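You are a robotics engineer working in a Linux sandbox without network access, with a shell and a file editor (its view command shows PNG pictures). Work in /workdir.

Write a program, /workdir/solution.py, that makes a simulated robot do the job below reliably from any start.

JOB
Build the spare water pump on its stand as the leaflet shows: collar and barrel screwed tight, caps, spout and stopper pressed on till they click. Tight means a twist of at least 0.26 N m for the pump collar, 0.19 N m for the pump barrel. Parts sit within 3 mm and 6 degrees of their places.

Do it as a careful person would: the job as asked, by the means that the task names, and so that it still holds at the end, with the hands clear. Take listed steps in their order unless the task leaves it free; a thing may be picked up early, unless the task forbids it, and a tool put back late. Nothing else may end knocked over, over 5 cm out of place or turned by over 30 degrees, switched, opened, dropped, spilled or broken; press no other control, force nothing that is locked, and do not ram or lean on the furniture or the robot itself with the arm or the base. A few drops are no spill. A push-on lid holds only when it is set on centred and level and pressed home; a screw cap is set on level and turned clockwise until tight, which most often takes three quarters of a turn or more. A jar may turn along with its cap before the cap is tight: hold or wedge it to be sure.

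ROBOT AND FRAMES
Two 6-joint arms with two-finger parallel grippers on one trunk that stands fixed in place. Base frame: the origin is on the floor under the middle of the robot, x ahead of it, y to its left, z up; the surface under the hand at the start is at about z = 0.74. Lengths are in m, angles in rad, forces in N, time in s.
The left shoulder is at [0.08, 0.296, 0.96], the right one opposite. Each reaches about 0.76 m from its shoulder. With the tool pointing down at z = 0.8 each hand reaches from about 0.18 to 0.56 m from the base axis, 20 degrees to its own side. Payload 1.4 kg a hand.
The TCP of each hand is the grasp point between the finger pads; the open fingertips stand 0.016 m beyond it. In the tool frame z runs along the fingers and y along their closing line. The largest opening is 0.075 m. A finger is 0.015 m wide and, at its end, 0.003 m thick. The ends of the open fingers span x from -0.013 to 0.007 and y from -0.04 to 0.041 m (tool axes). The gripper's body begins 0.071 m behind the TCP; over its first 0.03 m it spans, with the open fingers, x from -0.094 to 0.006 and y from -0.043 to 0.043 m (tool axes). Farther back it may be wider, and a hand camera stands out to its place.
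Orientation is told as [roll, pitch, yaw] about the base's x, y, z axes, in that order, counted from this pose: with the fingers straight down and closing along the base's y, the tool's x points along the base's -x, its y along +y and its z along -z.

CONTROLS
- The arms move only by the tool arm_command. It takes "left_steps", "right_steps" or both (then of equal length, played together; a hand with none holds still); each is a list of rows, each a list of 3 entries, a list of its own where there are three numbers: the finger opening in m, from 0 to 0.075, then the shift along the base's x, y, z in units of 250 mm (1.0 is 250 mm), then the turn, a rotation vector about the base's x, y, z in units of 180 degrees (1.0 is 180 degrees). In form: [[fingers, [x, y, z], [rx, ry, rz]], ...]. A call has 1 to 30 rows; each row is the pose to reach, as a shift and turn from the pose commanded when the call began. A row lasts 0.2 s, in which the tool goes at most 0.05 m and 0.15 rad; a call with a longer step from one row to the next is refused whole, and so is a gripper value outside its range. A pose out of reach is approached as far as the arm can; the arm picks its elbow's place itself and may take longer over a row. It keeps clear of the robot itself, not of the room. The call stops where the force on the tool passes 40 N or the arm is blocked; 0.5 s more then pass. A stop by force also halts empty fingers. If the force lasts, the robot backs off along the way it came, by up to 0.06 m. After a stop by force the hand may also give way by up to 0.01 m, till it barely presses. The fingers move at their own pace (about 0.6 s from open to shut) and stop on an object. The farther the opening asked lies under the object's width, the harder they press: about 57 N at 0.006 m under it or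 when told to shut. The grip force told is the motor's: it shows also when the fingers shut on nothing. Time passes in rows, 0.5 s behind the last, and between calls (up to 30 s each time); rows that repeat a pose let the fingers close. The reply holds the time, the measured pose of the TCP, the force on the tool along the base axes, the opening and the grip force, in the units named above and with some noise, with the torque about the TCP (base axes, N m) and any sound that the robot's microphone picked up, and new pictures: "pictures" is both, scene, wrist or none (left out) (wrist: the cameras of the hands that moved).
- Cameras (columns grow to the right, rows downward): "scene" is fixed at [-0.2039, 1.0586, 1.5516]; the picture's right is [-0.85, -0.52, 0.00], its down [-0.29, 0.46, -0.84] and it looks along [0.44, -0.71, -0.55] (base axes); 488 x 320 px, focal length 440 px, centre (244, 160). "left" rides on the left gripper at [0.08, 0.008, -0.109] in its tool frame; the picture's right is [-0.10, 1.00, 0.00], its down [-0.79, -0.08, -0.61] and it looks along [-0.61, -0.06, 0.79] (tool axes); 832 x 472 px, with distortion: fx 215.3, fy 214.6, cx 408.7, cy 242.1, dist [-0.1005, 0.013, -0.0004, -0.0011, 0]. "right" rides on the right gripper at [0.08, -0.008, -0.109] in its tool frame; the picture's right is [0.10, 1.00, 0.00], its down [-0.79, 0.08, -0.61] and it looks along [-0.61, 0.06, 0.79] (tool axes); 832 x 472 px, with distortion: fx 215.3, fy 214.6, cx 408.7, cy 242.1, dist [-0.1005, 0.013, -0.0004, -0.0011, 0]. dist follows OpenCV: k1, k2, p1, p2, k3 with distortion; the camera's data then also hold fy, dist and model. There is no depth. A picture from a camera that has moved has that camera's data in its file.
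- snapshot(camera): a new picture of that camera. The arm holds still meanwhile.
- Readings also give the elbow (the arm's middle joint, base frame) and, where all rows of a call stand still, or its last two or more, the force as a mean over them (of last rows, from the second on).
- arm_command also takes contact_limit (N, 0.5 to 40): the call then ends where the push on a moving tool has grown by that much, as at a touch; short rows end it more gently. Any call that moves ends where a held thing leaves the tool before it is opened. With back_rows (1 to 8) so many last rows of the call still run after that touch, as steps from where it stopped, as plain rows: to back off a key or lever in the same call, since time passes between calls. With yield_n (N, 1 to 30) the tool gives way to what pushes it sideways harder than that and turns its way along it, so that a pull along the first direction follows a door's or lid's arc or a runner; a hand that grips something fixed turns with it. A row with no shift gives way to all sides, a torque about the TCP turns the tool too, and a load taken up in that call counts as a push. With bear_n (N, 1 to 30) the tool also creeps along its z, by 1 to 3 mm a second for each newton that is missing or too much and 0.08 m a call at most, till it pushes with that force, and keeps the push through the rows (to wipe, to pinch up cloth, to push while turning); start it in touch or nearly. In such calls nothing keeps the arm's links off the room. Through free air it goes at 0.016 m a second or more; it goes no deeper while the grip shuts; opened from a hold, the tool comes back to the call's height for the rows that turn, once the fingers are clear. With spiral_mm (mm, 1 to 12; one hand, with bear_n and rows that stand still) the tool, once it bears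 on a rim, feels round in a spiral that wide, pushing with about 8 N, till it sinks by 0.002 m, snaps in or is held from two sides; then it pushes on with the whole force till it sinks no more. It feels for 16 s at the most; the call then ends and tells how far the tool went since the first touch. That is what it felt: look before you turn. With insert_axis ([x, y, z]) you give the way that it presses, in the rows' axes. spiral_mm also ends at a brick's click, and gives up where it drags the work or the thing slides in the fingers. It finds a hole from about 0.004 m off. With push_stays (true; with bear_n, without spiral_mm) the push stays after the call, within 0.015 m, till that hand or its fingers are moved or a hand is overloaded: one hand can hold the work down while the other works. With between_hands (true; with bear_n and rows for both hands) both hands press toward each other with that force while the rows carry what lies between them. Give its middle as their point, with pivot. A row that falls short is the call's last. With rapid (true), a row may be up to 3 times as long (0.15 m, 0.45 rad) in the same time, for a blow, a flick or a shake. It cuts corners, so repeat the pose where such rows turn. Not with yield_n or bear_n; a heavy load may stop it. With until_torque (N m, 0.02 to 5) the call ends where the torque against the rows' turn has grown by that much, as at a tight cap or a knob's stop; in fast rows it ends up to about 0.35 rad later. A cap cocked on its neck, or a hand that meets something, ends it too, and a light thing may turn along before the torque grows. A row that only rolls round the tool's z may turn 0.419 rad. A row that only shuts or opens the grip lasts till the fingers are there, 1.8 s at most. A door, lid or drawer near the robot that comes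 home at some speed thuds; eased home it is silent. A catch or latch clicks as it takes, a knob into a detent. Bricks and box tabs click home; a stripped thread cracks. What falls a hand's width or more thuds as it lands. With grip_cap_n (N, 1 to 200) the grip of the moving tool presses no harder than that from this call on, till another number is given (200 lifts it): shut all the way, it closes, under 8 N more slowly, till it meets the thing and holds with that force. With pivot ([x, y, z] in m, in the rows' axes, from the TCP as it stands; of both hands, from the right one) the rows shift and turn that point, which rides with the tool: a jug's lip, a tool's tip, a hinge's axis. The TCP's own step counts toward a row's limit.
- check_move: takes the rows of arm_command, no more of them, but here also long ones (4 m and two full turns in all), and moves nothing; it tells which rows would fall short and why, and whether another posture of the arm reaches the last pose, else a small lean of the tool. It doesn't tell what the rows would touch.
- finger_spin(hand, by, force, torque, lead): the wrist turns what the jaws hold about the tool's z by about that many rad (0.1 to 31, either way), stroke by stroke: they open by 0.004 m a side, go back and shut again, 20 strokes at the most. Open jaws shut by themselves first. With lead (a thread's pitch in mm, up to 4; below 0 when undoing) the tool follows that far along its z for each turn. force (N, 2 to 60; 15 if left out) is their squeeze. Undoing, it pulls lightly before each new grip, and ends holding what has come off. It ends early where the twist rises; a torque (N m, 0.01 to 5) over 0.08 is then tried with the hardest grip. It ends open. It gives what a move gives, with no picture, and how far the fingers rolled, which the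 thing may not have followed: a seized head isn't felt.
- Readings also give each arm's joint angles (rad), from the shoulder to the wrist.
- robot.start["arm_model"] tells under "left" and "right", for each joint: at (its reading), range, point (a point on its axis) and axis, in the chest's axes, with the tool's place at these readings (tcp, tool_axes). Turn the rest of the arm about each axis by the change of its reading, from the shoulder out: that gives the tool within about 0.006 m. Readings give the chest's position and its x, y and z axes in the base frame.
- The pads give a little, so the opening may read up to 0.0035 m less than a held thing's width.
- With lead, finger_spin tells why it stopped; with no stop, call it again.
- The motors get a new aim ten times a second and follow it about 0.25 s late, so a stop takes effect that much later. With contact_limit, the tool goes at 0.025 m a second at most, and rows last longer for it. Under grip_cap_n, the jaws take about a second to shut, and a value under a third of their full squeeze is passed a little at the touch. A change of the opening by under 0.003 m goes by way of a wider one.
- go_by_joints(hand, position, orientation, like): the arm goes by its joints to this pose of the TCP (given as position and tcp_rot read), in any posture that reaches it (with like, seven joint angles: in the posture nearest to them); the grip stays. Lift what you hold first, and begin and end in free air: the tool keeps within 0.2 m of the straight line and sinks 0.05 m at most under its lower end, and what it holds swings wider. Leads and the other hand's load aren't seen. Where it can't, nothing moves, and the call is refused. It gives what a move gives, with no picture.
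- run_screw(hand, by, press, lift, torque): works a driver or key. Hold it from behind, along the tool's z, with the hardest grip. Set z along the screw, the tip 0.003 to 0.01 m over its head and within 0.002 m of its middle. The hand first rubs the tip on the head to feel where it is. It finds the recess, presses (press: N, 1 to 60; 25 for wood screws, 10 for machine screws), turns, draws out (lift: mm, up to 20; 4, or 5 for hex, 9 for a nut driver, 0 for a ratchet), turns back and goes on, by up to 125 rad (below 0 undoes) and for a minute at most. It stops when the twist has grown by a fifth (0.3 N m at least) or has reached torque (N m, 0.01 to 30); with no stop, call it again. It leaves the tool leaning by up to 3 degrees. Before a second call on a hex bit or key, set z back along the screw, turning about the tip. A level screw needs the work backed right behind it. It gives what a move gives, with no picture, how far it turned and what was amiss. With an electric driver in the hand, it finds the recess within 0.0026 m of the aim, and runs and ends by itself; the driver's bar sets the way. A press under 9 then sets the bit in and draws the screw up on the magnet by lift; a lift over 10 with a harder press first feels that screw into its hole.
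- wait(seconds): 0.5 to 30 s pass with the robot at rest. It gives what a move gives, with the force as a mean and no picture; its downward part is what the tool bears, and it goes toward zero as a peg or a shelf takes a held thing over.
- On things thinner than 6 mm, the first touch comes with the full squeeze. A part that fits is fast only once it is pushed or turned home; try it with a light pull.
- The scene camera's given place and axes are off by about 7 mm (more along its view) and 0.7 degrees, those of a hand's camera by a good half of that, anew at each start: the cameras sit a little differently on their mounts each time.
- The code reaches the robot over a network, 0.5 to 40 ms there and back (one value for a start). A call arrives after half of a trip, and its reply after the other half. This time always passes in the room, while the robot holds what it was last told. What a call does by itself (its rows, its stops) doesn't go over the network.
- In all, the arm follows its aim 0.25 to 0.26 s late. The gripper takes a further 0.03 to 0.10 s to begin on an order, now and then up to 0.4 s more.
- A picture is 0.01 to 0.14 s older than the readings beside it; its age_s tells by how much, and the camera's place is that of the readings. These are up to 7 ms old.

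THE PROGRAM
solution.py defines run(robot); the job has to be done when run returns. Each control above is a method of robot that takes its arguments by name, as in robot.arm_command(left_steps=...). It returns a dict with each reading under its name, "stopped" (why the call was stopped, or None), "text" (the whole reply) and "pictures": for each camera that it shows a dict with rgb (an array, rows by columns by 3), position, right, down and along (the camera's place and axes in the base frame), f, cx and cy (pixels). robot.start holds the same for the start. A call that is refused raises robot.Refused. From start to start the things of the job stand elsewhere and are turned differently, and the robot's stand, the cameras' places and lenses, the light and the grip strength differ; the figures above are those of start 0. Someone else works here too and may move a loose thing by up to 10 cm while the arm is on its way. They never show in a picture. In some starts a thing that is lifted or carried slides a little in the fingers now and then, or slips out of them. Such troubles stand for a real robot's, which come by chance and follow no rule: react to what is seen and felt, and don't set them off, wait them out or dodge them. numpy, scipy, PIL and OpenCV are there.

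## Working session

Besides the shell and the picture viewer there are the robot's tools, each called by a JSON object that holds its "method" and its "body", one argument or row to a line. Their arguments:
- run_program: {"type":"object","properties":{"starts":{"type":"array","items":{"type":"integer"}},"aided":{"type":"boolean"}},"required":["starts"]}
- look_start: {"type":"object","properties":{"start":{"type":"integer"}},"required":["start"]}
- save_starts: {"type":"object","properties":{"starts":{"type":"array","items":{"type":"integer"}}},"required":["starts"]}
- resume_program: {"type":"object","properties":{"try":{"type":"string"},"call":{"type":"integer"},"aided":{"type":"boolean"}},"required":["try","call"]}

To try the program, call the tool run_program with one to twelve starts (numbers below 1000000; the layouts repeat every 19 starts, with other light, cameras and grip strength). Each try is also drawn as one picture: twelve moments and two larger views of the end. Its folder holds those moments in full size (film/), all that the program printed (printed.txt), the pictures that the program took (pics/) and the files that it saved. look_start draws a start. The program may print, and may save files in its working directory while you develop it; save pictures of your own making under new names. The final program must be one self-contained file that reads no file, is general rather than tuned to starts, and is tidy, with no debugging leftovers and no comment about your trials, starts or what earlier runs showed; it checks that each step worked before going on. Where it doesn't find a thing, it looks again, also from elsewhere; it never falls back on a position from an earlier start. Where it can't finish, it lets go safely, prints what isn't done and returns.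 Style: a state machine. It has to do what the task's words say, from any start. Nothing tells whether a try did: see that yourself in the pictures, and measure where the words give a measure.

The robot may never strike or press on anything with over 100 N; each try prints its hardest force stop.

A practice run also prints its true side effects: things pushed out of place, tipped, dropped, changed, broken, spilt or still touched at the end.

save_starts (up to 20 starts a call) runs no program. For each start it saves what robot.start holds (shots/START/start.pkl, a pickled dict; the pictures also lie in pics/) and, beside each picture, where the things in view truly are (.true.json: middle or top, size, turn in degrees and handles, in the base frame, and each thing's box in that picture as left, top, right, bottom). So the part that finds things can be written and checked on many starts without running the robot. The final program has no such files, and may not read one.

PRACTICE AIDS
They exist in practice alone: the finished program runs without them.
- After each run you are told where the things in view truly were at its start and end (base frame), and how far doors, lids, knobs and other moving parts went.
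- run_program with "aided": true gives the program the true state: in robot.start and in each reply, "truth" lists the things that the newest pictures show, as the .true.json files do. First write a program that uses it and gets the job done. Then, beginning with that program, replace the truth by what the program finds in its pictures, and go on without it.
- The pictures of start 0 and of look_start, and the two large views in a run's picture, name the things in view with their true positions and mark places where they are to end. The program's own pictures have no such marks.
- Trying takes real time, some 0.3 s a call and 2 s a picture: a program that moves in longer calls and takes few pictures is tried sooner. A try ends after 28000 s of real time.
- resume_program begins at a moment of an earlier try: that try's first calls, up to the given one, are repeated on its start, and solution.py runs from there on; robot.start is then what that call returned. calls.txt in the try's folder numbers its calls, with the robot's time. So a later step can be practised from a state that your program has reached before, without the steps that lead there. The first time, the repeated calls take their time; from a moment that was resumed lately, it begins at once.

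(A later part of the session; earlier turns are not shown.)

```bash
cd /workdir; wc -l src/*; cat src/10_geometry.py src/20_parts.py
```

```text
   224 src/10_geometry.py
   111 src/20_parts.py
   351 src/30_vision.py
   225 src/35_search.py
   111 src/40_arm.py
   319 src/50_hand.py
   434 src/60_plan.py
   385 src/70_job.py
  2160 total
import copy
import functools
import heapq
import itertools
import os
from collections import Counter, namedtuple

for _name in ("OMP_NUM_THREADS", "OPENBLAS_NUM_THREADS"):
    os.environ.setdefault(_name, "1")

import cv2
import numpy as np
from scipy.spatial import ConvexHull, cKDTree

MM = 0.001
DEG = np.pi / 180
UP = np.array([0.0, 0.0, 1.0])


# ---------------------------------------------------------------- poses

def turn(w):
    return cv2.Rodrigues(np.asarray(w, float))[0]


def rotvec(R):
    w = np.array([R[2, 1] - R[1, 2], R[0, 2] - R[2, 0], R[1, 0] - R[0, 1]]) / 2
    sine, cosine = np.linalg.norm(w), (np.trace(R) - 1) / 2
    if cosine < -0.99:
        return cv2.Rodrigues(np.ascontiguousarray(R))[0].ravel()
    return w * np.arctan2(sine, cosine) / max(sine, 1e-12)


def pose(R=None, t=(0, 0, 0)):
    T = np.eye(4)
    if R is not None:
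        T[:3, :3] = R
    T[:3, 3] = t
    return T


def shift(x=0.0, y=0.0, z=0.0):
    return pose(t=(x, y, z))


def inverse(T):
    return pose(T[:3, :3].T, -T[:3, :3].T @ T[:3, 3])


def carry(T, points):
    return np.asarray(points, float) @ T[:3, :3].T + T[:3, 3]


def about(point, w):
    """The motion that turns by the rotation vector w about a point."""
    R = turn(w)
    return pose(R, point - R @ point)


def unit(v):
    return v / np.maximum(np.linalg.norm(v, axis=-1, keepdims=True), 1e-12)


def swing(a, b):
    """The shortest rotation vector that takes direction a to direction b."""
    w = np.cross(a, b)
    return unit(w) * np.arctan2(np.linalg.norm(w), np.dot(a, b))


def wrap(angle):
    return (angle + np.pi) % (2 * np.pi) - np.pi


def heading(v):
    return np.arctan2(v[1], v[0])


def tilt(T):
    return np.arccos(np.clip(T[2, 2], -1, 1))


def adjoint(T):
    """Takes a small motion (shift, turn) in the frame T to the base frame."""
    A = np.zeros((6, 6))
    A[:3, :3] = A[3:, 3:] = T[:3, :3]
    A[:3, 3:] = np.cross(T[:3, 3], T[:3, :3].T).T
    return A


def grid(xs, ys, z=0.0):
    return np.stack(np.meshgrid(xs, ys, [z], indexing="ij"), -1)[:, :, 0]


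def ramp(value, zero, one):
    return np.clip((value - zero) / (one - zero), 0, 1)


def hand_axes(yaw, pitch=0.0, roll=0.0):
    """Tool axes in the robot's roll, pitch and yaw; a negative pitch points the fingers ahead."""
    return turn([0, 0, yaw]) @ turn([0, pitch, 0]) @ turn([roll, 0, 0]) @ np.diag([-1.0, 1, -1])


# ---------------------------------------------------------------- solids

class Lathe:
    """A turned solid. The profile (r, z in mm) runs outward along the foot, up, and back in."""

    def __init__(self, profile, place=None, rims=True, tint=None):
        self.corners = np.array(profile, float) * MM
        self.sides = np.roll(self.corners, -1, 0) - self.corners
        self.normals = unit(self.sides[:, ::-1] * [1, -1])
        self.place = np.eye(4) if place is None else place
        self.rims, self.tint = rims, tint
        r, z = self.corners.T
        self.hull = carry(self.place, [(x * r.max(), y * r.max(), h) for x in (-1, 1) for y in (-1, 1)
                                       for h in (z.min(), z.max())])

    def skin(self, step):
        """Points all over the surface that doesn't face the axis."""
        rings = np.vstack([corner + np.linspace(0, 1, int(np.linalg.norm(side) / step) + 2)[:, None] * side
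                           for corner, side, normal in zip(self.corners, self.sides, self.normals) if normal[0] > -0.5])
        return carry(self.place, [(r * np.cos(a), r * np.sin(a), z) for r, z in np.unique(rings.round(6), axis=0)
                                  for a in np.linspace(0, 2 * np.pi, 4 * int(1.6 * r / step + 2), endpoint=False)])

    def contour(self, eye, step):
        """Points, tangents and outward directions of the edges seen from eye, unhidden or not."""
        eye = carry(inverse(self.place), eye)
        reach, bearing = np.hypot(eye[0], eye[1]) + 1e-9, heading(eye)
        found = [np.zeros((0, 7))]
        for i, (r, z) in enumerate(self.corners):
            before, after = self.normals[i - 1], self.normals[i]
            bend = np.arctan2(before[0] * after[1] - before[1] * after[0], before @ after)
            if self.rims and r > 0.1 * MM and bend > 0.05:
                a = np.linspace(0, 2 * np.pi, max(12, int(2 * np.pi * r / step)), endpoint=False)
                seen = [n[0] * (reach * np.cos(a - bearing) - r) + n[1] * (eye[2] - z) > 0
                        for n in (before, after)]
                crease = seen[0] & seen[1] & (bend > 1.2) & (before[0] + after[0] < 0)
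                out = before + after
                rows = np.column_stack([a, r + 0 * a, z + 0 * a, 0 * a, 0 * a, out[0] + 0 * a,
                                        np.where(crease, 0, out[1])])
                found.append(rows[(seen[0] != seen[1]) | crease])
            count = int(round(np.linalg.norm(self.sides[i]) / step))
            if after[0] > 0.1 and count:
                cosine = (after[0] * r + after[1] * (z - eye[2])) / (after[0] * reach)
                if abs(cosine) < 1:
                    line = self.corners[i] + (np.arange(count)[:, None] + 0.5) / count * self.sides[i]
                    for a in (bearing + np.arccos(cosine), bearing - np.arccos(cosine)):
                        found.append(np.column_stack([np.full(count, a), line,
                                                      np.tile([*self.sides[i], *after], (count, 1))]))
        rows = np.vstack(found)
        radial = np.column_stack([np.cos(rows[:, 0]), np.sin(rows[:, 0]), 0 * rows[:, 0]])
        points, along, out = (radial * rows[:, k:k + 1] + UP * rows[:, k + 1:k + 2] for k in (1, 3, 5))
        along = np.where(along.any(1)[:, None], unit(along), np.cross(UP, radial))
        R = self.place[:3, :3]
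        return carry(self.place, points), along @ R.T, out @ R.T

    def hit(self, start, way):
        """How far each ray goes before it meets the surface."""
        p, d = carry(inverse(self.place), start), way @ self.place[:3, :3]
        dd, pd, pp = ((u[:, :2] * v[:, :2]).sum(1)[:, None] for u, v in ((d, d), (p, d), (p, p)))
        (r, z), (dr, dz) = self.corners.T, self.sides.T
        with np.errstate(all="ignore"):
            level = (z - p[:, 2:]) / d[:, 2:]
            radius = np.sqrt(dd * level ** 2 + 2 * pd * level + pp)
            hits = [np.where((dz == 0) & ((radius - r) * (radius - r - dr) < 0), level, np.inf)]
            u, w = r + dr / dz * (p[:, 2:] - z), dr / dz * d[:, 2:]
            a, b = dd - w * w, pd - u * w
            root = np.sqrt(b * b - a * (pp - u * u))
            for t in ((-b - root) / a, (-b + root) / a):
                share = (p[:, 2:] + t * d[:, 2:] - z) / dz
                hits.append(np.where((share > 0) & (share < 1) & (r + dr / 2 > 0), t, np.inf))
        hits = np.hstack(hits)
        return np.where(hits > 0.6 * MM, hits, np.inf).min(1)


class Block:
    """A convex solid given by its corners in mm. If lengthwise, its cuts across z make no outline."""

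    def __init__(self, corners, tint=None, spacing=1, lengthwise=False):
        self.hull = np.array(corners, float) * MM
        hull = ConvexHull(self.hull)
        self.planes, self.tint, self.spacing = hull.equations, tint, spacing
        self.triangles = self.hull[hull.simplices]
        self.edges = [(np.delete(hull.simplices[i], k), i, j) for i, row in enumerate(hull.neighbors)
                      for k, j in enumerate(row) if i < j]
        if lengthwise:
            self.edges = [edge for edge in self.edges if np.ptp(self.hull[edge[0], 2]) or self.hull[edge[0][0], 2] > 0]

    def skin(self, step):
        points = []
        for triangle in self.triangles:
            lengths = np.linalg.norm(triangle - np.roll(triangle, 1, 0), axis=1)
            a, b, c = np.roll(triangle, 2 - lengths.argmax(), 0)
            u, v = np.meshgrid(*[np.linspace(0, 1, int(np.linalg.norm(end - a) / step / self.spacing) + 2)
                                 for end in (b, c)])
            points.append(a + u[u + v < 1.001, None] * (b - a) + v[u + v < 1.001, None] * (c - a))
        return np.unique(np.vstack(points).round(3), axis=0)

    def contour(self, eye, step):
        seen = self.planes[:, :3] @ eye + self.planes[:, 3] > 0
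        found = [np.zeros((0, 9))]
        for ends, i, j in self.edges:
            a, b = self.hull[ends]
            count = int(np.linalg.norm(b - a) / step / self.spacing)
            if seen[i] != seen[j] and count:
                line = a + (np.arange(count)[:, None] + 0.5) / count * (b - a)
                out = self.planes[i, :3] + self.planes[j, :3]
                found.append(np.hstack([line, np.tile([*unit(b - a), *out], (count, 1))]))
        return np.split(np.vstack(found), 3, axis=1)

    def hit(self, start, way):
        outside, rate = start @ self.planes[:, :3].T + self.planes[:, 3], way @ self.planes[:, :3].T
        t = -outside / np.where(np.abs(rate) < 1e-9, 1e-9, rate)
        enter = np.where(rate <= -1e-9, t, 0).max(1)
        leave = np.where(rate > -1e-9, t, np.inf).min(1)
        return np.where(leave > enter + 0.6 * MM, enter, np.inf)


def pipe(path, radius):
    """Short cylinders along a path (mm)."""
    path = np.array(path, float)
    return [Lathe([(0, 0), (radius, 0), (radius, length), (0, length)],
                  pose(turn(swing(UP, unit(b - a))), a * MM), rims=False)
            for a, b in zip(path, path[1:]) for length in [np.linalg.norm(b - a)]]


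# ---------------------------------------------------------------- the kit

TABLE, BOARD_TOP = 0.740, 0.749
LIGHT, DARK, BLUE = (0.33, 0.33, 0.33), (-0.33, -0.33, -0.33), (-0.7, 0.0, 0.8)
SPOUT_SOCKET, VENT_SOCKET = shift(0, -40 * MM, 13.6 * MM), shift(0, 38.4 * MM, 13.6 * MM)

# A finger's cuts across the tool's z: z, back edge, inner face, outer face.
FINGER = ((15.9, -5, 0.3, 2.7), (-12, -32.3, 0.7, 7.8), (-36, -59.2, 1.5, 17.5), (-50, -78, 1.5, 24))


def cup(radius, height, hole=0.0, floor=0.0, chamfer=1.2):
    """A round part with a chamfered top, and a hole that goes down to `floor`."""
    inside = [(hole, height), (hole, floor), (0, floor)] if hole else [(0, height)]
    outside = [(0, 0), (radius, 0), (radius, height - chamfer), (radius - chamfer, height)]
    return [(hole, 0)] + outside[1:] + inside[:1] if hole and not floor else outside + inside


def spout_solids():
    """The spout stands on its plug and points along -y."""
    bend = [(9.7 * np.cos(a), 49 + 9.7 * np.sin(a)) for a in np.linspace(0, np.pi / 2, 4)]
    path = [(0, 0, 27)] + [(0, y - 9.7, z) for y, z in bend] + [(0, -60.6 - y, z) for y, z in bend[::-1]]
    return pipe(path + [(0, -70.3, 44)], 5.1) + [
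        Lathe([(0, 0), (5, 0), (5, 13.3), (8, 13.3), (8, 27), (0, 27)]),
        Lathe([(0, 30.5), (6.5, 30.5), (6.5, 44), (0, 44)], shift(0, -70.3 * MM), tint=BLUE)]


def box(x, y, z, **options):
    return Block([(i, j, k) for i in x for j in y for k in z], **options)


@functools.lru_cache(64)
def finger_solids(gap, levels=FINGER[:3]):
    """Both fingers in the tool's frame."""
    return [Block([(x, side * (gap / 2 / MM + y), z) for z, back, inner, outer in pair
                   for x, y in ((6, inner), (6, outer), (back, inner), (back + 0.6 * (outer - 2.7), 0.86 * outer))],
                  lengthwise=True)
            for side in (1, -1) for pair in zip(levels, levels[1:])]


@functools.lru_cache(64)
def hand_solids(gap):
    """What lies behind the fingers: their roots, the rack, the gripper's body, the wrist and the camera."""
    width = max(46, gap / 2 / MM + 26)
    return finger_solids(gap, FINGER[2:]) + [
        box((-84, 6), (-width, width), (-72, -50)), box((-94, 6), (-43, 43), (-102, -71)),
        box((-76, -12), (-32, 32), (-190, -102)), 
        Block([(x, y, z) for x, z in ((99, -95), (113, -114), (80, -145), (58, -122)) for y in (-30, 30)]),
        box((-12, 65), (-20, 20), (-135, -100))]


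@functools.lru_cache(16)
def hand_skin(gap):
    return np.vstack([solid.skin(12 * MM) for solid in finger_solids(gap) + hand_solids(gap)])


BOARD_SIZE, PLATE = np.array([409.5, 159.0]) * MM, np.array([69.6, 59.3, 11]) * MM
BOARD = [box((-409.5, 409.5), (-159, 159), (-0.4, 0), spacing=2)]
HOLDERS = [Lathe(cup(radius, height), shift(x * MM, y * MM))
           for x, y, radius, height in ((-330.5, 90.1, 13, 30), (320.6, -29.3, 9, 11.5),
                                        (240.3, 0.2, 10.6, 16.4), (240.3, -70, 8, 30))]
SPOUT_HOLDER = shift(240.3 * MM, 0.2 * MM, 3 * MM)
LEAFLET = [Block([(x, y, z) for x in (-210.5, 210.5) for y, z in ((-96.3, 4), (54.8, 265.4), (96.3, 4))], spacing=2.5)]

# Redness and blueness against the board; the other parts are white or grey.
HUES = {"stand": (-0.17, 0.28), "seal": (0.67, -0.7), "pin": (1.11, -0.08), "plunger": (-0.49, 0.51),
        "valve cap": (-0.53, -0.34), "push cap": (-0.17, 0.45), "stopper": (0.28, -0.97)}
SHAPES = {
    "stand": ([Lathe([(19, 11), (24, 11), (24, 63.1), (30.2, 63.1), (30.2, 66.1), (24.1, 66.1), (24.1, 89), (23, 90), (19, 90)]),
               box((-69.6, 69.6), (-59.3, 59.3), (0, 11), tint=DARK, spacing=1.5)], (-0.5, 0.1, 0.7)),
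    "seal": ([Lathe([(12.7, 0), (18, 0), (18, 8.8), (23.7, 8.8), (23.7, 10.8), (12.7, 10.8)])], (0.8, 0.0, -0.7)),
    "tube": ([Lathe([(0, 0), (7.6, 0), (7.6, 70), (13.6, 70), (13.6, 73.5), (10.6, 73.5), (10.6, 83.5), (7.3, 83.5), (7.3, 74), (0, 74)])], LIGHT),
    "pin": ([Lathe(cup(6.5, 18, chamfer=1.2))], (0.9, -0.5, -0.4)),
    "spring": ([Lathe(cup(16.3, 34.3, 14.4, chamfer=0.4))], LIGHT),
    "bellows": ([Lathe([(18, 0), (20.1, 0), (20.1, 37.9), (18.3, 39.7), (0, 39.7), (0, 37), (18, 37)])], LIGHT),
    "plunger": ([Lathe([(20.5, 0), (23.5, 0), (23.5, 8.8), (16.8, 8.8), (16.8, 39.2), (16.2, 39.8), (0, 39.8), (0, 6.5), (20.5, 6.5)])], BLUE),
    "collar": ([Lathe([(25, 0), (28.5, 0), (28.5, 19.5), (27.7, 20.3), (23.8, 20.3), (23.8, 28.9), (23.2, 29.5), (20.9, 29.5), (20.9, 19.4), (8.1, 19.4), (8.1, 16.4), (25, 16.4)]),
                Lathe(cup(8.5, 20, 5.4, 2, 0.5), SPOUT_SOCKET), Lathe(cup(6.9, 20, 3.8, 2, 0.5), VENT_SOCKET)], LIGHT),
    "valve cap": ([Lathe([(11, 0), (13.4, 0), (13.4, 21.9), (12.4, 22.9), (2.2, 22.9), (2.2, 19), (11, 19)])], (-0.7, 0.9, -0.2)),
    "barrel": ([Lathe([(25, 0), (27.6, 0), (27.6, 48.5), (26.1, 50), (17.4, 50), (17.4, 46.5), (25, 46.5)])], LIGHT),
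    "push cap": ([Lathe([(17.2, 0), (21.5, 0), (21.5, 13), (18, 16.6), (0, 16.6), (0, 10), (17.2, 10)])], (-0.6, -0.4, 1.0)),
    "spout": (spout_solids(), LIGHT),
    "stopper": ([Lathe([(0, 0), (3.3, 0), (3.3, 8.7), (6.8, 8.7), (6.8, 22.2), (5, 24), (0, 24)])], (0.5, 0.4, -0.9)),
}


class Step(namedtuple("Step", "name joint host seat mouth grip width early")):
    """One step of the leaflet. Heights are those of the part's foot over the stand's foot.

    The part goes onto its `host`, touches the pump first at `mouth` and ends at `seat`. The pads take it
    `grip` over its foot, where it is `width` wide, and let it go `early` over its seat."""


STEPS = {name: Step(name, joint, host, *np.array(sizes) * MM) for name, joint, host, *sizes in (
    ("stand", "stood", None, 0, 0, 78, 48.2, 0),
    ("seal", "laid", "stand", 82, 90, 12, 47.4, 4),
    ("collar", "screwed", "stand", 77, 93, 12, 57, 6),
    ("tube", "laid", "collar", 27, 96.4, 82, 21.2, 0),
    ("pin", "laid", "tube", 101, 110.5, 15, 13, 3),
    ("valve cap", "pressed", "tube", 101, 119, 17, 26.8, 0),
    ("spring", "laid", "valve cap", 97, 124, 29, 32.6, 0),
    ("bellows", "laid", "collar", 97, 131.3, 31, 40.2, 0),
    ("plunger", "laid", "bellows", 130, 136.7, 31, 33.6, 0),
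    ("barrel", "screwed", "collar", 97, 170, 38, 55.2, 6),
    ("push cap", "pressed", "plunger", 160, 170, 9, 43, 0),
    ("spout", "pressed", "collar", 98, 110.6, 41, 10.2, 0),
    ("stopper", "pressed", "collar", 102, 110.6, 18, 13.6, 0))}
SOCKETS = {"spout": SPOUT_SOCKET, "stopper": VENT_SOCKET}
SPOUT_BEND = np.array([0, -6, 57.5]) * MM
PITCH, PAD = 3 * MM, 11 * MM
```

```bash
cd /workdir; cat src/30_vision.py src/35_search.py
```

```text
# ---------------------------------------------------------------- estimation

class Belief:
    """A Kalman filter over the poses of all frames and the errors of both arms."""

    def __init__(self):
        self.spread = np.zeros((0, 0))
        self.members = []

    def add(self, member, sigma):
        size = len(self.spread)
        member.belief, member.slot = self, slice(size, size + len(sigma))
        self.members.append(member)
        self.spread = np.pad(self.spread, (0, len(sigma)))
        self.forget(member, sigma)

    def forget(self, member, sigma):
        self.spread[member.slot, :] = self.spread[:, member.slot] = 0
        self.loosen(member, sigma)

    def loosen(self, member, sigma):
        self.spread[member.slot, member.slot] += np.diag(np.square(sigma))

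    def fade(self, frame, share, sigma):
        """Keep only a share of what is known about a small pose error that changes as things move."""
        frame.local = pose(turn(share * rotvec(frame.local[:3, :3])), share * frame.local[:3, 3])
        self.spread[frame.slot, :] *= share
        self.spread[:, frame.slot] *= share
        self.loosen(frame, sigma * np.sqrt(1 - share ** 2))

    def nudge(self, step):
        for member in self.members:
            member.nudge(step[member.slot])

    def solve(self, information, pull, moved):
        """The total change of the state, given evidence taken after a change of `moved`."""
        system = np.eye(len(moved)) + information @ self.spread
        return self.spread @ np.linalg.solve(system, pull + information @ moved)

    def learn(self, information):
        spread = np.linalg.solve(np.eye(len(self.spread)) + self.spread @ information, self.spread)
        self.spread = (spread + spread.T) / 2

    def observe(self, rates, misses, sigma):
        """Take in measurements that differ from the belief by `misses`."""
        rates = rates / np.reshape(sigma, (-1, 1))
        self.nudge(self.solve(rates.T @ rates, rates.T @ (misses / sigma), np.zeros(len(self.spread))))
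        self.learn(rates.T @ rates)


def doubt(across, along=None, lean=0.0, spin=0.0):
    """Standard deviations of a frame (mm, degrees): across and along its z, leaning, spinning."""
    along = across if along is None else along
    return np.array([across * MM, across * MM, along * MM, lean * DEG, lean * DEG, spin * DEG])


class Frame:
    """A pose in the belief, relative to a parent frame or to the base."""

    def __init__(self, belief, parent=None, local=None, sigma=np.zeros(6)):
        self.parent, self.local = parent, np.eye(4) if local is None else local
        belief.add(self, sigma)

    def put(self, parent, local, sigma):
        self.parent, self.local = parent, local
        self.belief.forget(self, sigma)

    def attach(self, parent, sigma=np.zeros(6)):
        """Give the frame a new parent without moving it, and doubt its place a little more."""
        change = np.eye(len(self.belief.spread))
        change[self.slot] = adjoint(inverse(self.pose())) @ (self.rates() - parent.rates())
        self.belief.spread = change @ self.belief.spread @ change.T
        self.parent, self.local = parent, inverse(parent.pose()) @ self.pose()
        self.belief.loosen(self, sigma)

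    def nudge(self, step):
        self.local = self.local @ pose(turn(step[3:]), step[:3])

    def pose(self):
        return self.parent.pose() @ self.local if self.parent else self.local

    def place(self):
        return self.pose()[:3, 3]

    def frozen(self, parent):
        """A copy that stays where the frame is now, as seen from `parent`."""
        still = copy.copy(self)
        still.parent, still.local = parent, inverse(parent.pose()) @ self.pose()
        return still

    def rates(self):
        """How the frame moves in the base frame as the belief's state changes."""
        rates = self.parent.rates() if self.parent else np.zeros((6, len(self.belief.spread)))
        rates[:, self.slot] += adjoint(self.pose())
        return rates


class Body(Frame):
    """A frame with a shape, a colour, and an outline that is true to `blur` pixels and matches by `least` or more."""

    def __init__(self, belief, name, solids, tint, parent=None, blur=0.15):
        super().__init__(belief, parent)
        self.name, self.tint, self.blur, self.known = name, tint, blur, False
        self.least = 0.14 if name == "stand" else 0.22
        self.shape(solids)

    def shape(self, solids):
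        self.solids = solids
        corners = np.vstack([solid.hull for solid in solids])
        self.middle = (corners.min(0) + corners.max(0)) / 2
        self.size = np.linalg.norm(corners - self.middle, axis=1).max()

    def skin(self):
        return np.vstack([solid.skin(5 * MM) for solid in self.solids])


class Part(Body):
    """A body that is handled. `rests` are its stable poses on a level surface, upright first."""

    def __init__(self, belief, name, parent):
        super().__init__(belief, name, *SHAPES[name], parent)
        self.round = len(self.solids) == 1
        self.core = self.skin if name == "spout" else self.solids[0].skin(5 * MM)
        self.rests, self.radius = [np.eye(4)], self.core[self.core[:, 2] < self.core[:, 2].min() + MM, 0].max()
        centre, planes = self.core.mean(0), ConvexHull(self.core).equations
        heights = -(planes[:, :3] @ centre + planes[:, 3])
        stable = ((centre + planes[:, :3] * heights[:, None]) @ planes[:, :3].T + planes[:, 3]).max(1) < 1e-6
        stable &= (heights < 0.95 * np.linalg.norm(self.core - centre, axis=1).max()) & (name != "stand")
        for *down, offset in planes[stable][heights[stable].argsort()]:
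            down = np.array(down if name == "spout" else [np.hypot(*down[:2]), 0, down[2]])
            if all(down @ rest[2, :3] > -0.8 for rest in self.rests):
                rest = pose(turn(swing(down + [1e-6, 0, 0], -UP)), (0, 0, -offset))
                self.rests.append(pose(t=-carry(rest, self.middle) * [1, 1, 0]) @ rest)


# ---------------------------------------------------------------- pictures

def camera_pose(picture):
    u, _, v = np.linalg.svd(np.column_stack([picture[key] for key in ("right", "down", "along")]))
    return pose(u @ v, picture["position"])


def sample(image, pixels):
    pixels = pixels.astype(np.float32)
    return np.float32(cv2.remap(image, pixels[..., 0], pixels[..., 1], cv2.INTER_CUBIC,
                                borderMode=cv2.BORDER_REPLICATE))


def hidden(eye, points, bodies):
    """Which points lie behind any of the bodies; the camera's own housing hides nothing."""
    length, way = np.linalg.norm(eye - points, axis=1) - 0.045, unit(eye - points)
    behind = np.zeros(len(points), bool)
    for body in bodies:
        T = body.pose()
        offset = carry(T, body.middle) - points
        nearest = np.clip((offset * way).sum(1), 0, length)[:, None] * way
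        near = (np.linalg.norm(offset - nearest, axis=1) < body.size) & ~behind
        if near.any():
            start, ray = carry(inverse(T), points[near]), way[near] @ T[:3, :3]
            behind[near] = np.min([solid.hit(start, ray) for solid in body.solids], axis=0) < length[near]
    return behind


class Outline:
    """Visible edge points of a body: in space, in the picture, their normals and colour weights."""

    def __init__(self, points, pixels, normals, tints, total):
        self.points, self.pixels, self.normals, self.tints, self.total = points, pixels, normals, tints, total

    def __len__(self):
        return len(self.points)


class View:
    """One picture and the frame of the camera that took it."""

    RANGE = 0.62

    def __init__(self, picture, camera):
        self.image = np.ascontiguousarray(picture["rgb"])
        self.camera = camera
        self.focal = np.array([picture["f"], picture.get("fy", picture["f"])])
        self.centre = np.array([picture["cx"], picture["cy"]])
        self.lens = np.array(picture.get("dist", np.zeros(5)), float)

    def local_pixels(self, p):
        x, y = (p[..., k] / np.maximum(p[..., 2], MM) for k in (0, 1))
        k1, k2, p1, p2, _ = self.lens
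        r2 = x * x + y * y
        k = 1 + k1 * r2 + k2 * r2 * r2
        return np.stack([x * k + 2 * p1 * x * y + p2 * (r2 + 2 * x * x),
                         y * k + p1 * (r2 + 2 * y * y) + 2 * p2 * x * y], -1) * self.focal + self.centre

    def pixels(self, points):
        return self.local_pixels(carry(inverse(self.camera.pose()), points))

    def covers(self, points, border=5):
        p = carry(inverse(self.camera.pose()), points)
        pixels = self.local_pixels(p)
        inside = ((pixels > border) & (pixels < np.array(self.image.shape[1::-1]) - 1 - border)).all(-1)
        return inside & (p[..., 2] > 0.4 * np.linalg.norm(p, axis=-1)) & (np.linalg.norm(p, axis=-1) < self.RANGE)

    def hidden(self, points, bodies):
        return hidden(self.camera.place(), points, bodies)

    def shows(self, points, blockers):
        flat = points.reshape(-1, 3)
        seen = self.covers(flat)
        seen[seen] = ~self.hidden(flat[seen], blockers)
        return seen.reshape(points.shape[:-1])

    def outline(self, body, others=(), spacing=2.5):
        T, eye = body.pose(), self.camera.place()
        step = spacing * max(np.linalg.norm(carry(T, body.middle) - eye), 0.08) / self.focal[0]
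        pieces = [solid.contour(carry(inverse(T), eye), step) for solid in body.solids]
        tints = np.vstack([np.tile(body.tint if solid.tint is None else solid.tint, (len(piece[0]), 1))
                           for solid, piece in zip(body.solids, pieces)])
        points, along, out = (np.vstack(column) @ T[:3, :3].T for column in zip(*pieces))
        points += T[:3, 3]
        keep = ~self.hidden(points, [body])
        total = keep.sum()
        keep &= self.covers(points) & (np.linalg.norm(np.cross(along, unit(eye - points)), axis=1) > 0.25)
        keep[keep] = ~self.hidden(points[keep], [other for other in others if other is not body])
        points, along, out = points[keep], along[keep], out[keep]
        pixels = self.pixels(points)
        normals = unit(self.pixels(points + 1e-4 * along) - pixels)[:, ::-1] * [1, -1]
        normals *= np.sign(((self.pixels(points + 1e-4 * out) - pixels) * normals).sum(1))[:, None]
        return Outline(points, pixels, normals, tints[keep], total)

    def edges(self, outline, reach):
        """For each outline point the offset (pixels) and strength of the likeliest edge along its normal."""
        steps = np.arange(-reach - 1, reach + 1.01, 0.5)
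        across = steps[None, :, None] * outline.normals[:, None]
        sideways = outline.normals[:, ::-1] * [1, -1]
        colours = sum(sample(self.image, (outline.pixels + k * sideways)[:, None] + across) for k in (-1, 0, 1)) / 3
        level = (colours * outline.tints[:, None]).sum(2)
        fall = level[:, :-2] - level[:, 2:]
        fall = np.maximum(fall, -0.15 * fall)
        peak = (fall[:, 1:-1] >= fall[:, :-2]) & (fall[:, 1:-1] >= fall[:, 2:])
        merit = peak * np.sqrt(fall[:, 1:-1]) * np.exp(-0.5 * (steps[2:-2] / (0.8 * reach)) ** 2)
        best, rows = merit.argmax(1) + 1, np.arange(len(outline))
        a, b, c = (fall[rows, best + k] for k in (-1, 0, 1))
        offset = steps[1:-1][best] + np.clip(0.25 * (a - c) / np.minimum(a - 2 * b + c, -1e-6), -0.25, 0.25)
        return offset, b * (merit.max(1) > 0)

    def matches(self, outline, reach, likeness=None):
        """How well the outline fits the picture (up to 1) for each shift of up to `reach` pixels.

        With an image of how like the body each pixel's colour is, only edges of that colour count."""
        pick = np.unique(np.linspace(0, len(outline) - 1, 120).astype(int))
        pixels = np.rint(outline.pixels[pick]).astype(int)
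        corner, size = pixels.min(0) - reach - 3, np.ptp(pixels, axis=0) + 2 * reach + 7

        def patch(image):
            return cv2.GaussianBlur(cv2.getRectSubPix(image, size, corner + (size - 1) / 2, patchType=cv2.CV_32F),
                                    (0, 0), 0.8)

        def slope(tint):
            level, trust = patch(self.image) @ np.float32(tint), 1
            if likeness is not None:
                like = patch(likeness)
                level, trust = level + 0.1 * like, ramp(cv2.dilate(like, np.ones((5, 5))), -60, 130) ** (1 / 3)
            fall = np.stack([cv2.Sobel(level, -1, 1, 0), cv2.Sobel(level, -1, 0, 1)]) / -8
            return trust * fall / np.sqrt((fall ** 2).sum(0) + 3.0 ** 2)

        tints = list(map(tuple, outline.tints[pick].tolist()))
        slopes, side = {tint: slope(tint) for tint in set(tints)}, 2 * reach + 1
        score = np.zeros((side, side), np.float32)
        for (u, v), normal, tint in zip(pixels - corner - reach, outline.normals[pick].tolist(), tints):
            across, down = slopes[tint][:, v:v + side, u:u + side]
            cosine = np.maximum(across * normal[0] + down * normal[1], 0)
            score += cosine * cosine * cosine
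        return score / len(pick)

    def levers(self, points, directions):
        """Pixels that each point goes along its direction for a small motion in the base frame."""
        pixels = self.pixels(points)
        gain = np.stack([((self.pixels(points + 1e-6 * axis) - pixels) * directions).sum(1) / 1e-6
                         for axis in np.eye(3)], 1)
        return np.hstack([gain, np.cross(points, gain)])

    def relative_rates(self, body):
        return body.rates() - self.camera.rates()

    def clear(self, body, others):
        """Whether the body is near, well inside the picture and hardly hidden."""
        outline, sight = self.outline(body, others), carry(inverse(self.camera.pose()), body.place())
        return len(outline) > 0.7 * outline.total and np.linalg.norm(sight) < min(0.36, 1.6 * sight[2])

    def locate(self, body, others):
        """Move the belief to the body's outline, if that is where the belief allows; tells how well it shows."""
        outline = self.outline(body, others)
        if len(outline) < max(12, 0.2 * outline.total):
            return None
        belief = body.belief
        rates = self.levers(np.tile(outline.points.mean(0), (2, 1)), np.eye(2)) @ self.relative_rates(body)
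        spread = rates @ belief.spread @ rates.T + np.eye(2)
        reach = int(min(64, 3.5 * np.sqrt(spread.diagonal().max()) + 1))
        shifts = np.dstack(np.meshgrid(*[np.arange(-reach, reach + 1)] * 2))
        distance = (shifts @ np.linalg.inv(spread) * shifts).sum(2)
        score = self.matches(outline, reach)
        best = np.unravel_index((score - 0.008 * distance).argmax(), score.shape)
        if score[best] > body.least and reach > 6:
            belief.observe(rates, shifts[best], 1.5)
        return score[best]

    def choose(self, body, places, others, margin, least=0.0):
        """Move the body to the one of some places in its parent's frame that shows clearly better than its own."""
< truncated lines 312-329 >
... = levers.T @ (levers * weight[:, None]), levers.T @ (weight * offset)
        # No outline is trusted beyond a slight shift, turn and swelling of all its edges.
        blur = body.blur * np.linalg.norm(middle - self.camera.place()) / self.focal[0]
        slack = np.array([blur] * 3 + [max(0.1 * DEG, blur / body.size)] * 3 + [body.blur]) ** 2
        damp = np.linalg.inv(np.eye(7) + information * slack)
        agreed = np.mean((np.abs(offset) < 1) & (strength > 4))
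        return rates.T @ (damp @ information)[:6, :6] @ rates, rates.T @ (damp @ pull)[:6], agreed

    def fit(self, bodies, others, reaches=(4, 3, 2.5, 2, 1.5)):
        """Bring the belief in line with the bodies' outlines; tells how much of each agrees."""
        belief = self.camera.belief
        moved, agreed = np.zeros(len(belief.spread)), {}
        for reach in reaches:
            information, pull = np.zeros_like(belief.spread), np.zeros_like(moved)
            for body in bodies:
                more, harder, agreed[body] = self.evidence(body, others, reach)
                if reach > 2 or agreed[body] > 0.35:
                    information, pull = information + more, pull + harder
            total = belief.solve(information, pull, moved)
            belief.nudge(total - moved)
            moved = total
        belief.learn(information)
        return agreed


# ---------------------------------------------------------------- finding things

def hues(view, board, blockers):
    """Redness, blueness and brightness of each pixel, measured against the colour of the board."""
    image = cv2.GaussianBlur(np.float32(view.image), (0, 0), 1.0)
    points = carry(board.pose(), grid(np.linspace(-0.36, 0.36, 48), np.linspace(-0.13, 0.13, 16)))
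    colours = sample(image, view.pixels(points))[view.shows(points, blockers)]
    if len(colours) < 20:
        return None
    red, green, blue = np.moveaxis(np.log(image / (np.median(colours, axis=0) + 1) + 0.15), 2, 0)
    return red - green, blue - green, (red + green + blue) / 3 - np.log(1.15)


def best_place(votes, points, template, spins):
    """The pose at which a template, a function of its own x and y, gathers most votes on a map."""
    offsets = grid(*[np.arange(-44, 45) * np.linalg.norm(points[1, 0] - points[0, 0])] * 2)
    scores = np.array([cv2.filter2D(np.float32(votes), -1, np.float32(template(*(offsets @ turn(spin * UP)).T[:2]).T),
                                    borderType=cv2.BORDER_CONSTANT) for spin in spins])
    k, i, j = np.unravel_index(scores.argmax(), scores.shape)
    return pose(turn(spins[k] * UP), points[i, j])


def board_guess(views, blockers):
    """Where the pictures show a green area of the board's size."""
    points, votes = grid(np.arange(0.1, 0.8, 0.01), np.arange(-0.7, 0.9, 0.01), BOARD_TOP), 0
    for view, hands in zip(views, blockers):
        red, green, _ = np.log(sample(cv2.blur(view.image, (5, 5)), view.pixels(points)) + 4).transpose(2, 0, 1)
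        seen = view.shows(points, hands)
        votes = votes + seen * (2 * ramp(green - red, *np.percentile((green - red)[seen], [40, 90])) - 1)
    return best_place(votes, points, lambda x, y: (abs(x) < BOARD_SIZE[0]) & (abs(y) < BOARD_SIZE[1]),
                      np.arange(-120, -59, 3) * DEG)


def fit_board(view, board, blockers):
    """Fit the board to the area that has its colour, which shadows along its edges don't have."""
    colours = hues(view, board, blockers)
    if colours is None:
        return 0
    red, blue, light = colours
    area = np.uint8((red < 0.05) & (red > -0.15) & (abs(blue) < 0.12) & (light < 0.42))
    sketch = copy.copy(view)
    sketch.lens, sketch.focal, sketch.centre = np.zeros(5), np.array([200.0, 200.0]), np.array([420.0, 280.0])
    rays = grid(np.arange(-420, 420) / 200, np.arange(-280, 280) / 200, 1).transpose(1, 0, 2)
    area = cv2.remap(cv2.dilate(cv2.erode(area, np.ones((7, 7))), np.ones((9, 9))), np.float32(view.local_pixels(rays)),
                     None, cv2.INTER_NEAREST)
    border = max(cv2.findContours(area, cv2.RETR_EXTERNAL, cv2.CHAIN_APPROX_NONE)[0], key=cv2.contourArea)
    sketch.image = np.dstack([cv2.GaussianBlur(cv2.fillPoly(0 * area + 200, [cv2.convexHull(border)], 0), (0, 0), 1)] * 3)
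    sketch.covers = view.covers
    return sketch.fit([board], blockers, (60, 45, 30, 20, 14, 10, 7, 5, 4, 3))[board]


class Sighting:
    """A view that is kept for searching, with images of how like each part's colour its pixels are."""

    BENCH = 0.005 * grid(np.arange(-111, 111), np.arange(-38, 61))

    def __init__(self, view, board, hands, colours):
        self.view, self.board = copy.copy(view), board
        self.view.camera, self.hands = view.camera.frozen(board), [hand.frozen(board) for hand in hands]
        red, blue, light = colours
        bench = carry(board.pose(), self.BENCH)
        self.seen = self.view.shows(bench[1::3, 1::3], hands).repeat(3, 0).repeat(3, 1)
        beside = (abs(self.BENCH[..., :2]) - BOARD_SIZE).max(2)
        table = view.pixels(bench)[self.seen & (beside > 0.015) & (beside < 0.06) & (self.BENCH[..., 1] > -0.15)]
        table_blue, table_light = (np.median(sample(image, table[None])) if len(table) else usual
                                   for image, usual in ((blue, -0.05), (light, 0.45)))
        likeness = {None: np.min([ramp(red, 0.02, 0.06), ramp(red, 0.26, 0.2), ramp(blue - table_blue, 0.018, 0.045),
                                  ramp(blue, 0.2, 0.12), ramp(light, -0.25, 0)], axis=0),
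                    "leaflet": ramp(light - table_light, 0.1, 0.4)}
        for name, (a, b) in HUES.items():
            along, across = (red * a + blue * b) / np.hypot(a, b), abs(red * b - blue * a) / np.hypot(a, b)
            likeness[name] = ramp(along / np.hypot(a, b), 0.3, 0.65) * ramp(across - 0.2 * along, 0.13, 0.03)
        likeness["stand"] = np.maximum(likeness["stand"], 0.5 * np.min([ramp(red + blue, 0.05, 0.12), ramp(red, 0.2, 0.15),
                                                                  ramp(blue, 0.01, 0.04), ramp(light, 0.25, 0.1)], axis=0))
        self.images = {name: np.uint8(255 * image) for name, image in likeness.items()}

    def likeness(self, body):
        return self.images.get(body.name, self.images[None])

    def map(self, body, height):
        """How like the body the bench looks, on a level at that height over the board."""
        return self.seen * sample(self.likeness(body),
                                  self.view.pixels(carry(self.board.pose(), self.BENCH + height * UP))) / 255


def leaflet_guess(leaflet, sightings):
    """Where a bright sheet of the leaflet's width rises from the table, in the board's frame."""
    votes = sum(s.map(leaflet, -4 * MM) for s in sightings) / (sum(s.seen for s in sightings) + 0.5)
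    points = Sighting.BENCH[::2, ::2] + (TABLE - BOARD_TOP) * UP
    foot = best_place((votes * (Sighting.BENCH[..., 1] > BOARD_SIZE[1]))[::2, ::2], points,
                      lambda x, y: (abs(y) < 0.035) * (abs(x) < 0.26) * np.where((abs(x) < 0.21) & (y > -MM), 1, -1),
                      np.arange(-21, 22, 3) * DEG)
    return foot @ shift(y=91 * MM)


Find = namedtuple("Find", "score place part")


def merit(option):
    return option.score


class Finder:
    """Looks for parts in kept views: first by their colour, then by their outline in each resting pose."""

    SHIFTS = grid(*[np.linspace(-0.024, 0.024, 33)] * 2)
    RING = np.array([turn(k * np.pi / 16 * UP)[:, 0] for k in range(32)])

    def __init__(self, cell, sightings):
        self.cell, self.sightings = cell, sightings

    def spots(self, part, height):
        """Places on the bench where something has about the part's colour and size."""
        size = np.clip(np.ptp(part.core[:, 0]) / 0.01, 1.2, 5)
        votes = 0
        for sighting in self.sightings:
            like = np.float32(sighting.map(part, height))
            blob = cv2.GaussianBlur(like, (0, 0), 0.6 * size) - cv2.GaussianBlur(like, (0, 0), 2 * size)
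            votes = votes + np.sqrt(np.maximum(cv2.dilate(blob, np.ones((3, 3))), 0))
        votes = cv2.GaussianBlur(votes / (sum(s.seen for s in self.sightings) + 0.5), (0, 0), 1)
        peaks = (votes == cv2.dilate(votes, np.ones((7, 7)))) & (votes > 0.1)
        return Sighting.BENCH[peaks][np.argsort(-votes[peaks])]

    def poses(self, part, spot, rest):
        """Ways in which the part may rest so at a spot: flat on a surface, or leaning over an edge."""
        if rest is part.rests[0] and part.name == "spout":
            return [SPOUT_HOLDER]
        floors = self.cell.floor(spot + (part.radius + 10 * MM) * self.RING, part)
        supports = [shift(z=height) for height in np.unique(floors)]
        if np.ptp(floors) and rest is part.rests[0] and part.radius > 0.012 and part.name != "stand":
            across = np.cross(UP, unit((floors.mean() - floors) @ self.RING))
            supports += [pose(turn(lean * across), (floors.min() + lean * part.radius) * UP)
                         for lean in np.ptp(floors) / part.radius * np.array([0.6, 0.85])]
        return [pose(t=spot) @ support @ pose(turn(k * 105 * DEG * UP)) @ rest
                for k in range(1 if abs(rest[2, 2]) > 0.99 else 24) for support in supports]

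    def stands(self, part, place):
        """Whether a part could stand upright so, neither sunk into an edge nor afloat."""
        def gaps(radius):
            ring = carry(place, radius * self.RING)
            return ring[:, 2] - self.cell.floor(ring, part)

        if part.name in ("spout", "stand") or tilt(place) < DEG:
            return part.name in ("spout", "stand") or gaps(part.radius - 3 * MM).min() > -MM and gaps(3 * MM).min() < MM
        return gaps(5 * MM).max() > 2 * MM and gaps(part.radius + 2 * MM)[carry(place, self.RING)[:, 2].argmax()] < 9 * MM

    def judge(self, part, solids, place, sightings):
        """How well the views show the solids near a pose, and the pose shifted to where they do best."""
        ghost, board = copy.copy(part), self.cell.board.pose()
        ghost.parent, ghost.local, ghost.solids = None, board @ place, solids
        middle, total, weight = carry(place, part.middle), np.zeros(self.SHIFTS.shape[:2]), 0.15
        for sighting, blockers in sightings:
            view = sighting.view
            outline = view.outline(ghost, blockers)
            share = len(outline) / max(outline.total, 1)
            if share > 0.4 and len(outline) > 7:
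                shifts = view.pixels(carry(board, middle + self.SHIFTS)) - view.pixels(carry(board, middle))
                reach = int(min(np.abs(shifts).max(), 30)) + 2
                score = cv2.dilate(view.matches(outline, reach, sighting.likeness(part)), np.ones((3, 3)))
                score = np.maximum(score, 0.85 * cv2.dilate(score, np.ones((7, 7))))
                total, weight = total + share * sample(score, shifts + reach), weight + share
        total = cv2.GaussianBlur(total, (0, 0), 0.6)
        return total.max() / weight, pose(t=self.SHIFTS[np.unravel_index(total.argmax(), total.shape)]) @ place

    def witnesses(self, part, middle):
        """The sightings that show a place best, each with the bodies that hide some of what is around it."""
        point, found = carry(self.cell.board.pose(), middle), []
        around = point + part.size * np.vstack([np.eye(3), -np.eye(3), np.zeros(3)]) * 0.8
        others = [body for body in self.cell.things() if body is not part]
        for sighting in self.sightings:
            view = sighting.view
            if view.covers(point):
                blockers = [body for body in sighting.hands + others if view.hidden(around, [body]).any()]
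                sight = point - view.camera.place()
                quality = view.shows(around, blockers).mean() ** 2 * (sight @ view.camera.pose()[:3, 2]) / (sight @ sight) ** 1.5
                found.append((quality, sighting, blockers))
        return [entry[1:] for entry in sorted(found, key=lambda entry: -entry[0])[:4] if entry[0] > 0]

    def best(self, part, rest, spot):
        """The best match of the part's core at a spot. Standing firm is preferred where it fits about as well."""
        def rated(place, witnesses):
            score, place = self.judge(part, part.solids[:None if part.name == "spout" else 1], place, witnesses)
            return Find(score - (0.07 if rest is not part.rests[0] else 0 if self.stands(part, place) else 0.15), place, part)

        witnesses, tried = self.witnesses(part, spot + carry(rest, part.middle)[2] * UP), []
        for place in self.poses(part, spot, rest):
            tried.append(rated(place, witnesses[:1]))
            if len(tried) == 7 and max(tried, key=merit).score < 0.18:
                break
        return max((rated(find.place, witnesses) if find.score > 0.15 else find for find in sorted(tried, key=merit)[-4:]),
                   key=merit)

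    def spun(self, part, place):
        """The pose turned about the core's axis to where the rest of the part fits best."""
        witnesses = self.witnesses(part, carry(place, part.middle))[:2]
        spins = [place @ pose(turn(k * 6 * DEG * UP)) for k in range(30 if part.name == "stand" else 60)]
        return max(spins, key=lambda T: self.judge(part, part.solids, T, witnesses)[0])

    def vacant(self, spot, room):
        return all(np.hypot(*(spot - carry(part.local, part.middle))[:2]) > room + np.ptp(part.core, axis=0).min() / 2
                   for part in self.cell.loose())

    def finds(self, part, rests, near):
        """Matches at the likeliest spots that no known part takes up, if asked only around `near`."""
        for rest in rests:
            if rest is part.rests[0] and part.name == "spout":
                spots = [carry(SPOUT_HOLDER, part.middle) * [1, 1, 0]]
            else:
                spots = [spot for spot in self.spots(part, carry(rest, part.middle)[2] - 3 * MM)
                         if self.vacant(spot, 0) and (near is None or np.hypot(*(spot - near)[:2]) < 0.15)]
            yield from (self.best(part, rest, spot) for spot in spots[:5 if part.name in HUES else 24 // len(rests) + 4])

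    def search(self, parts, near=None):
        """Enter the parts that are found in the belief: first those that clearly stand upright, then the rest."""
        for least, count in ((0.66, 1), (0.33, None)):
            finds = [find for part in parts if not part.known for find in self.finds(part, part.rests[:count], near)]
            for score, place, part in sorted(finds, key=merit, reverse=True):
                if score > least and not part.known and self.vacant(carry(place, part.middle), 2 * MM):
                    if part.name in ("stand", "collar"):
                        place = self.spun(part, place)
                    firm = tilt(place) < DEG and part.name != "spout"
                    part.put(self.cell.board, place, doubt(4, 0.3, 0.1, 5) if firm else doubt(4, 1.5, 3, 5))
                    part.known = True
```

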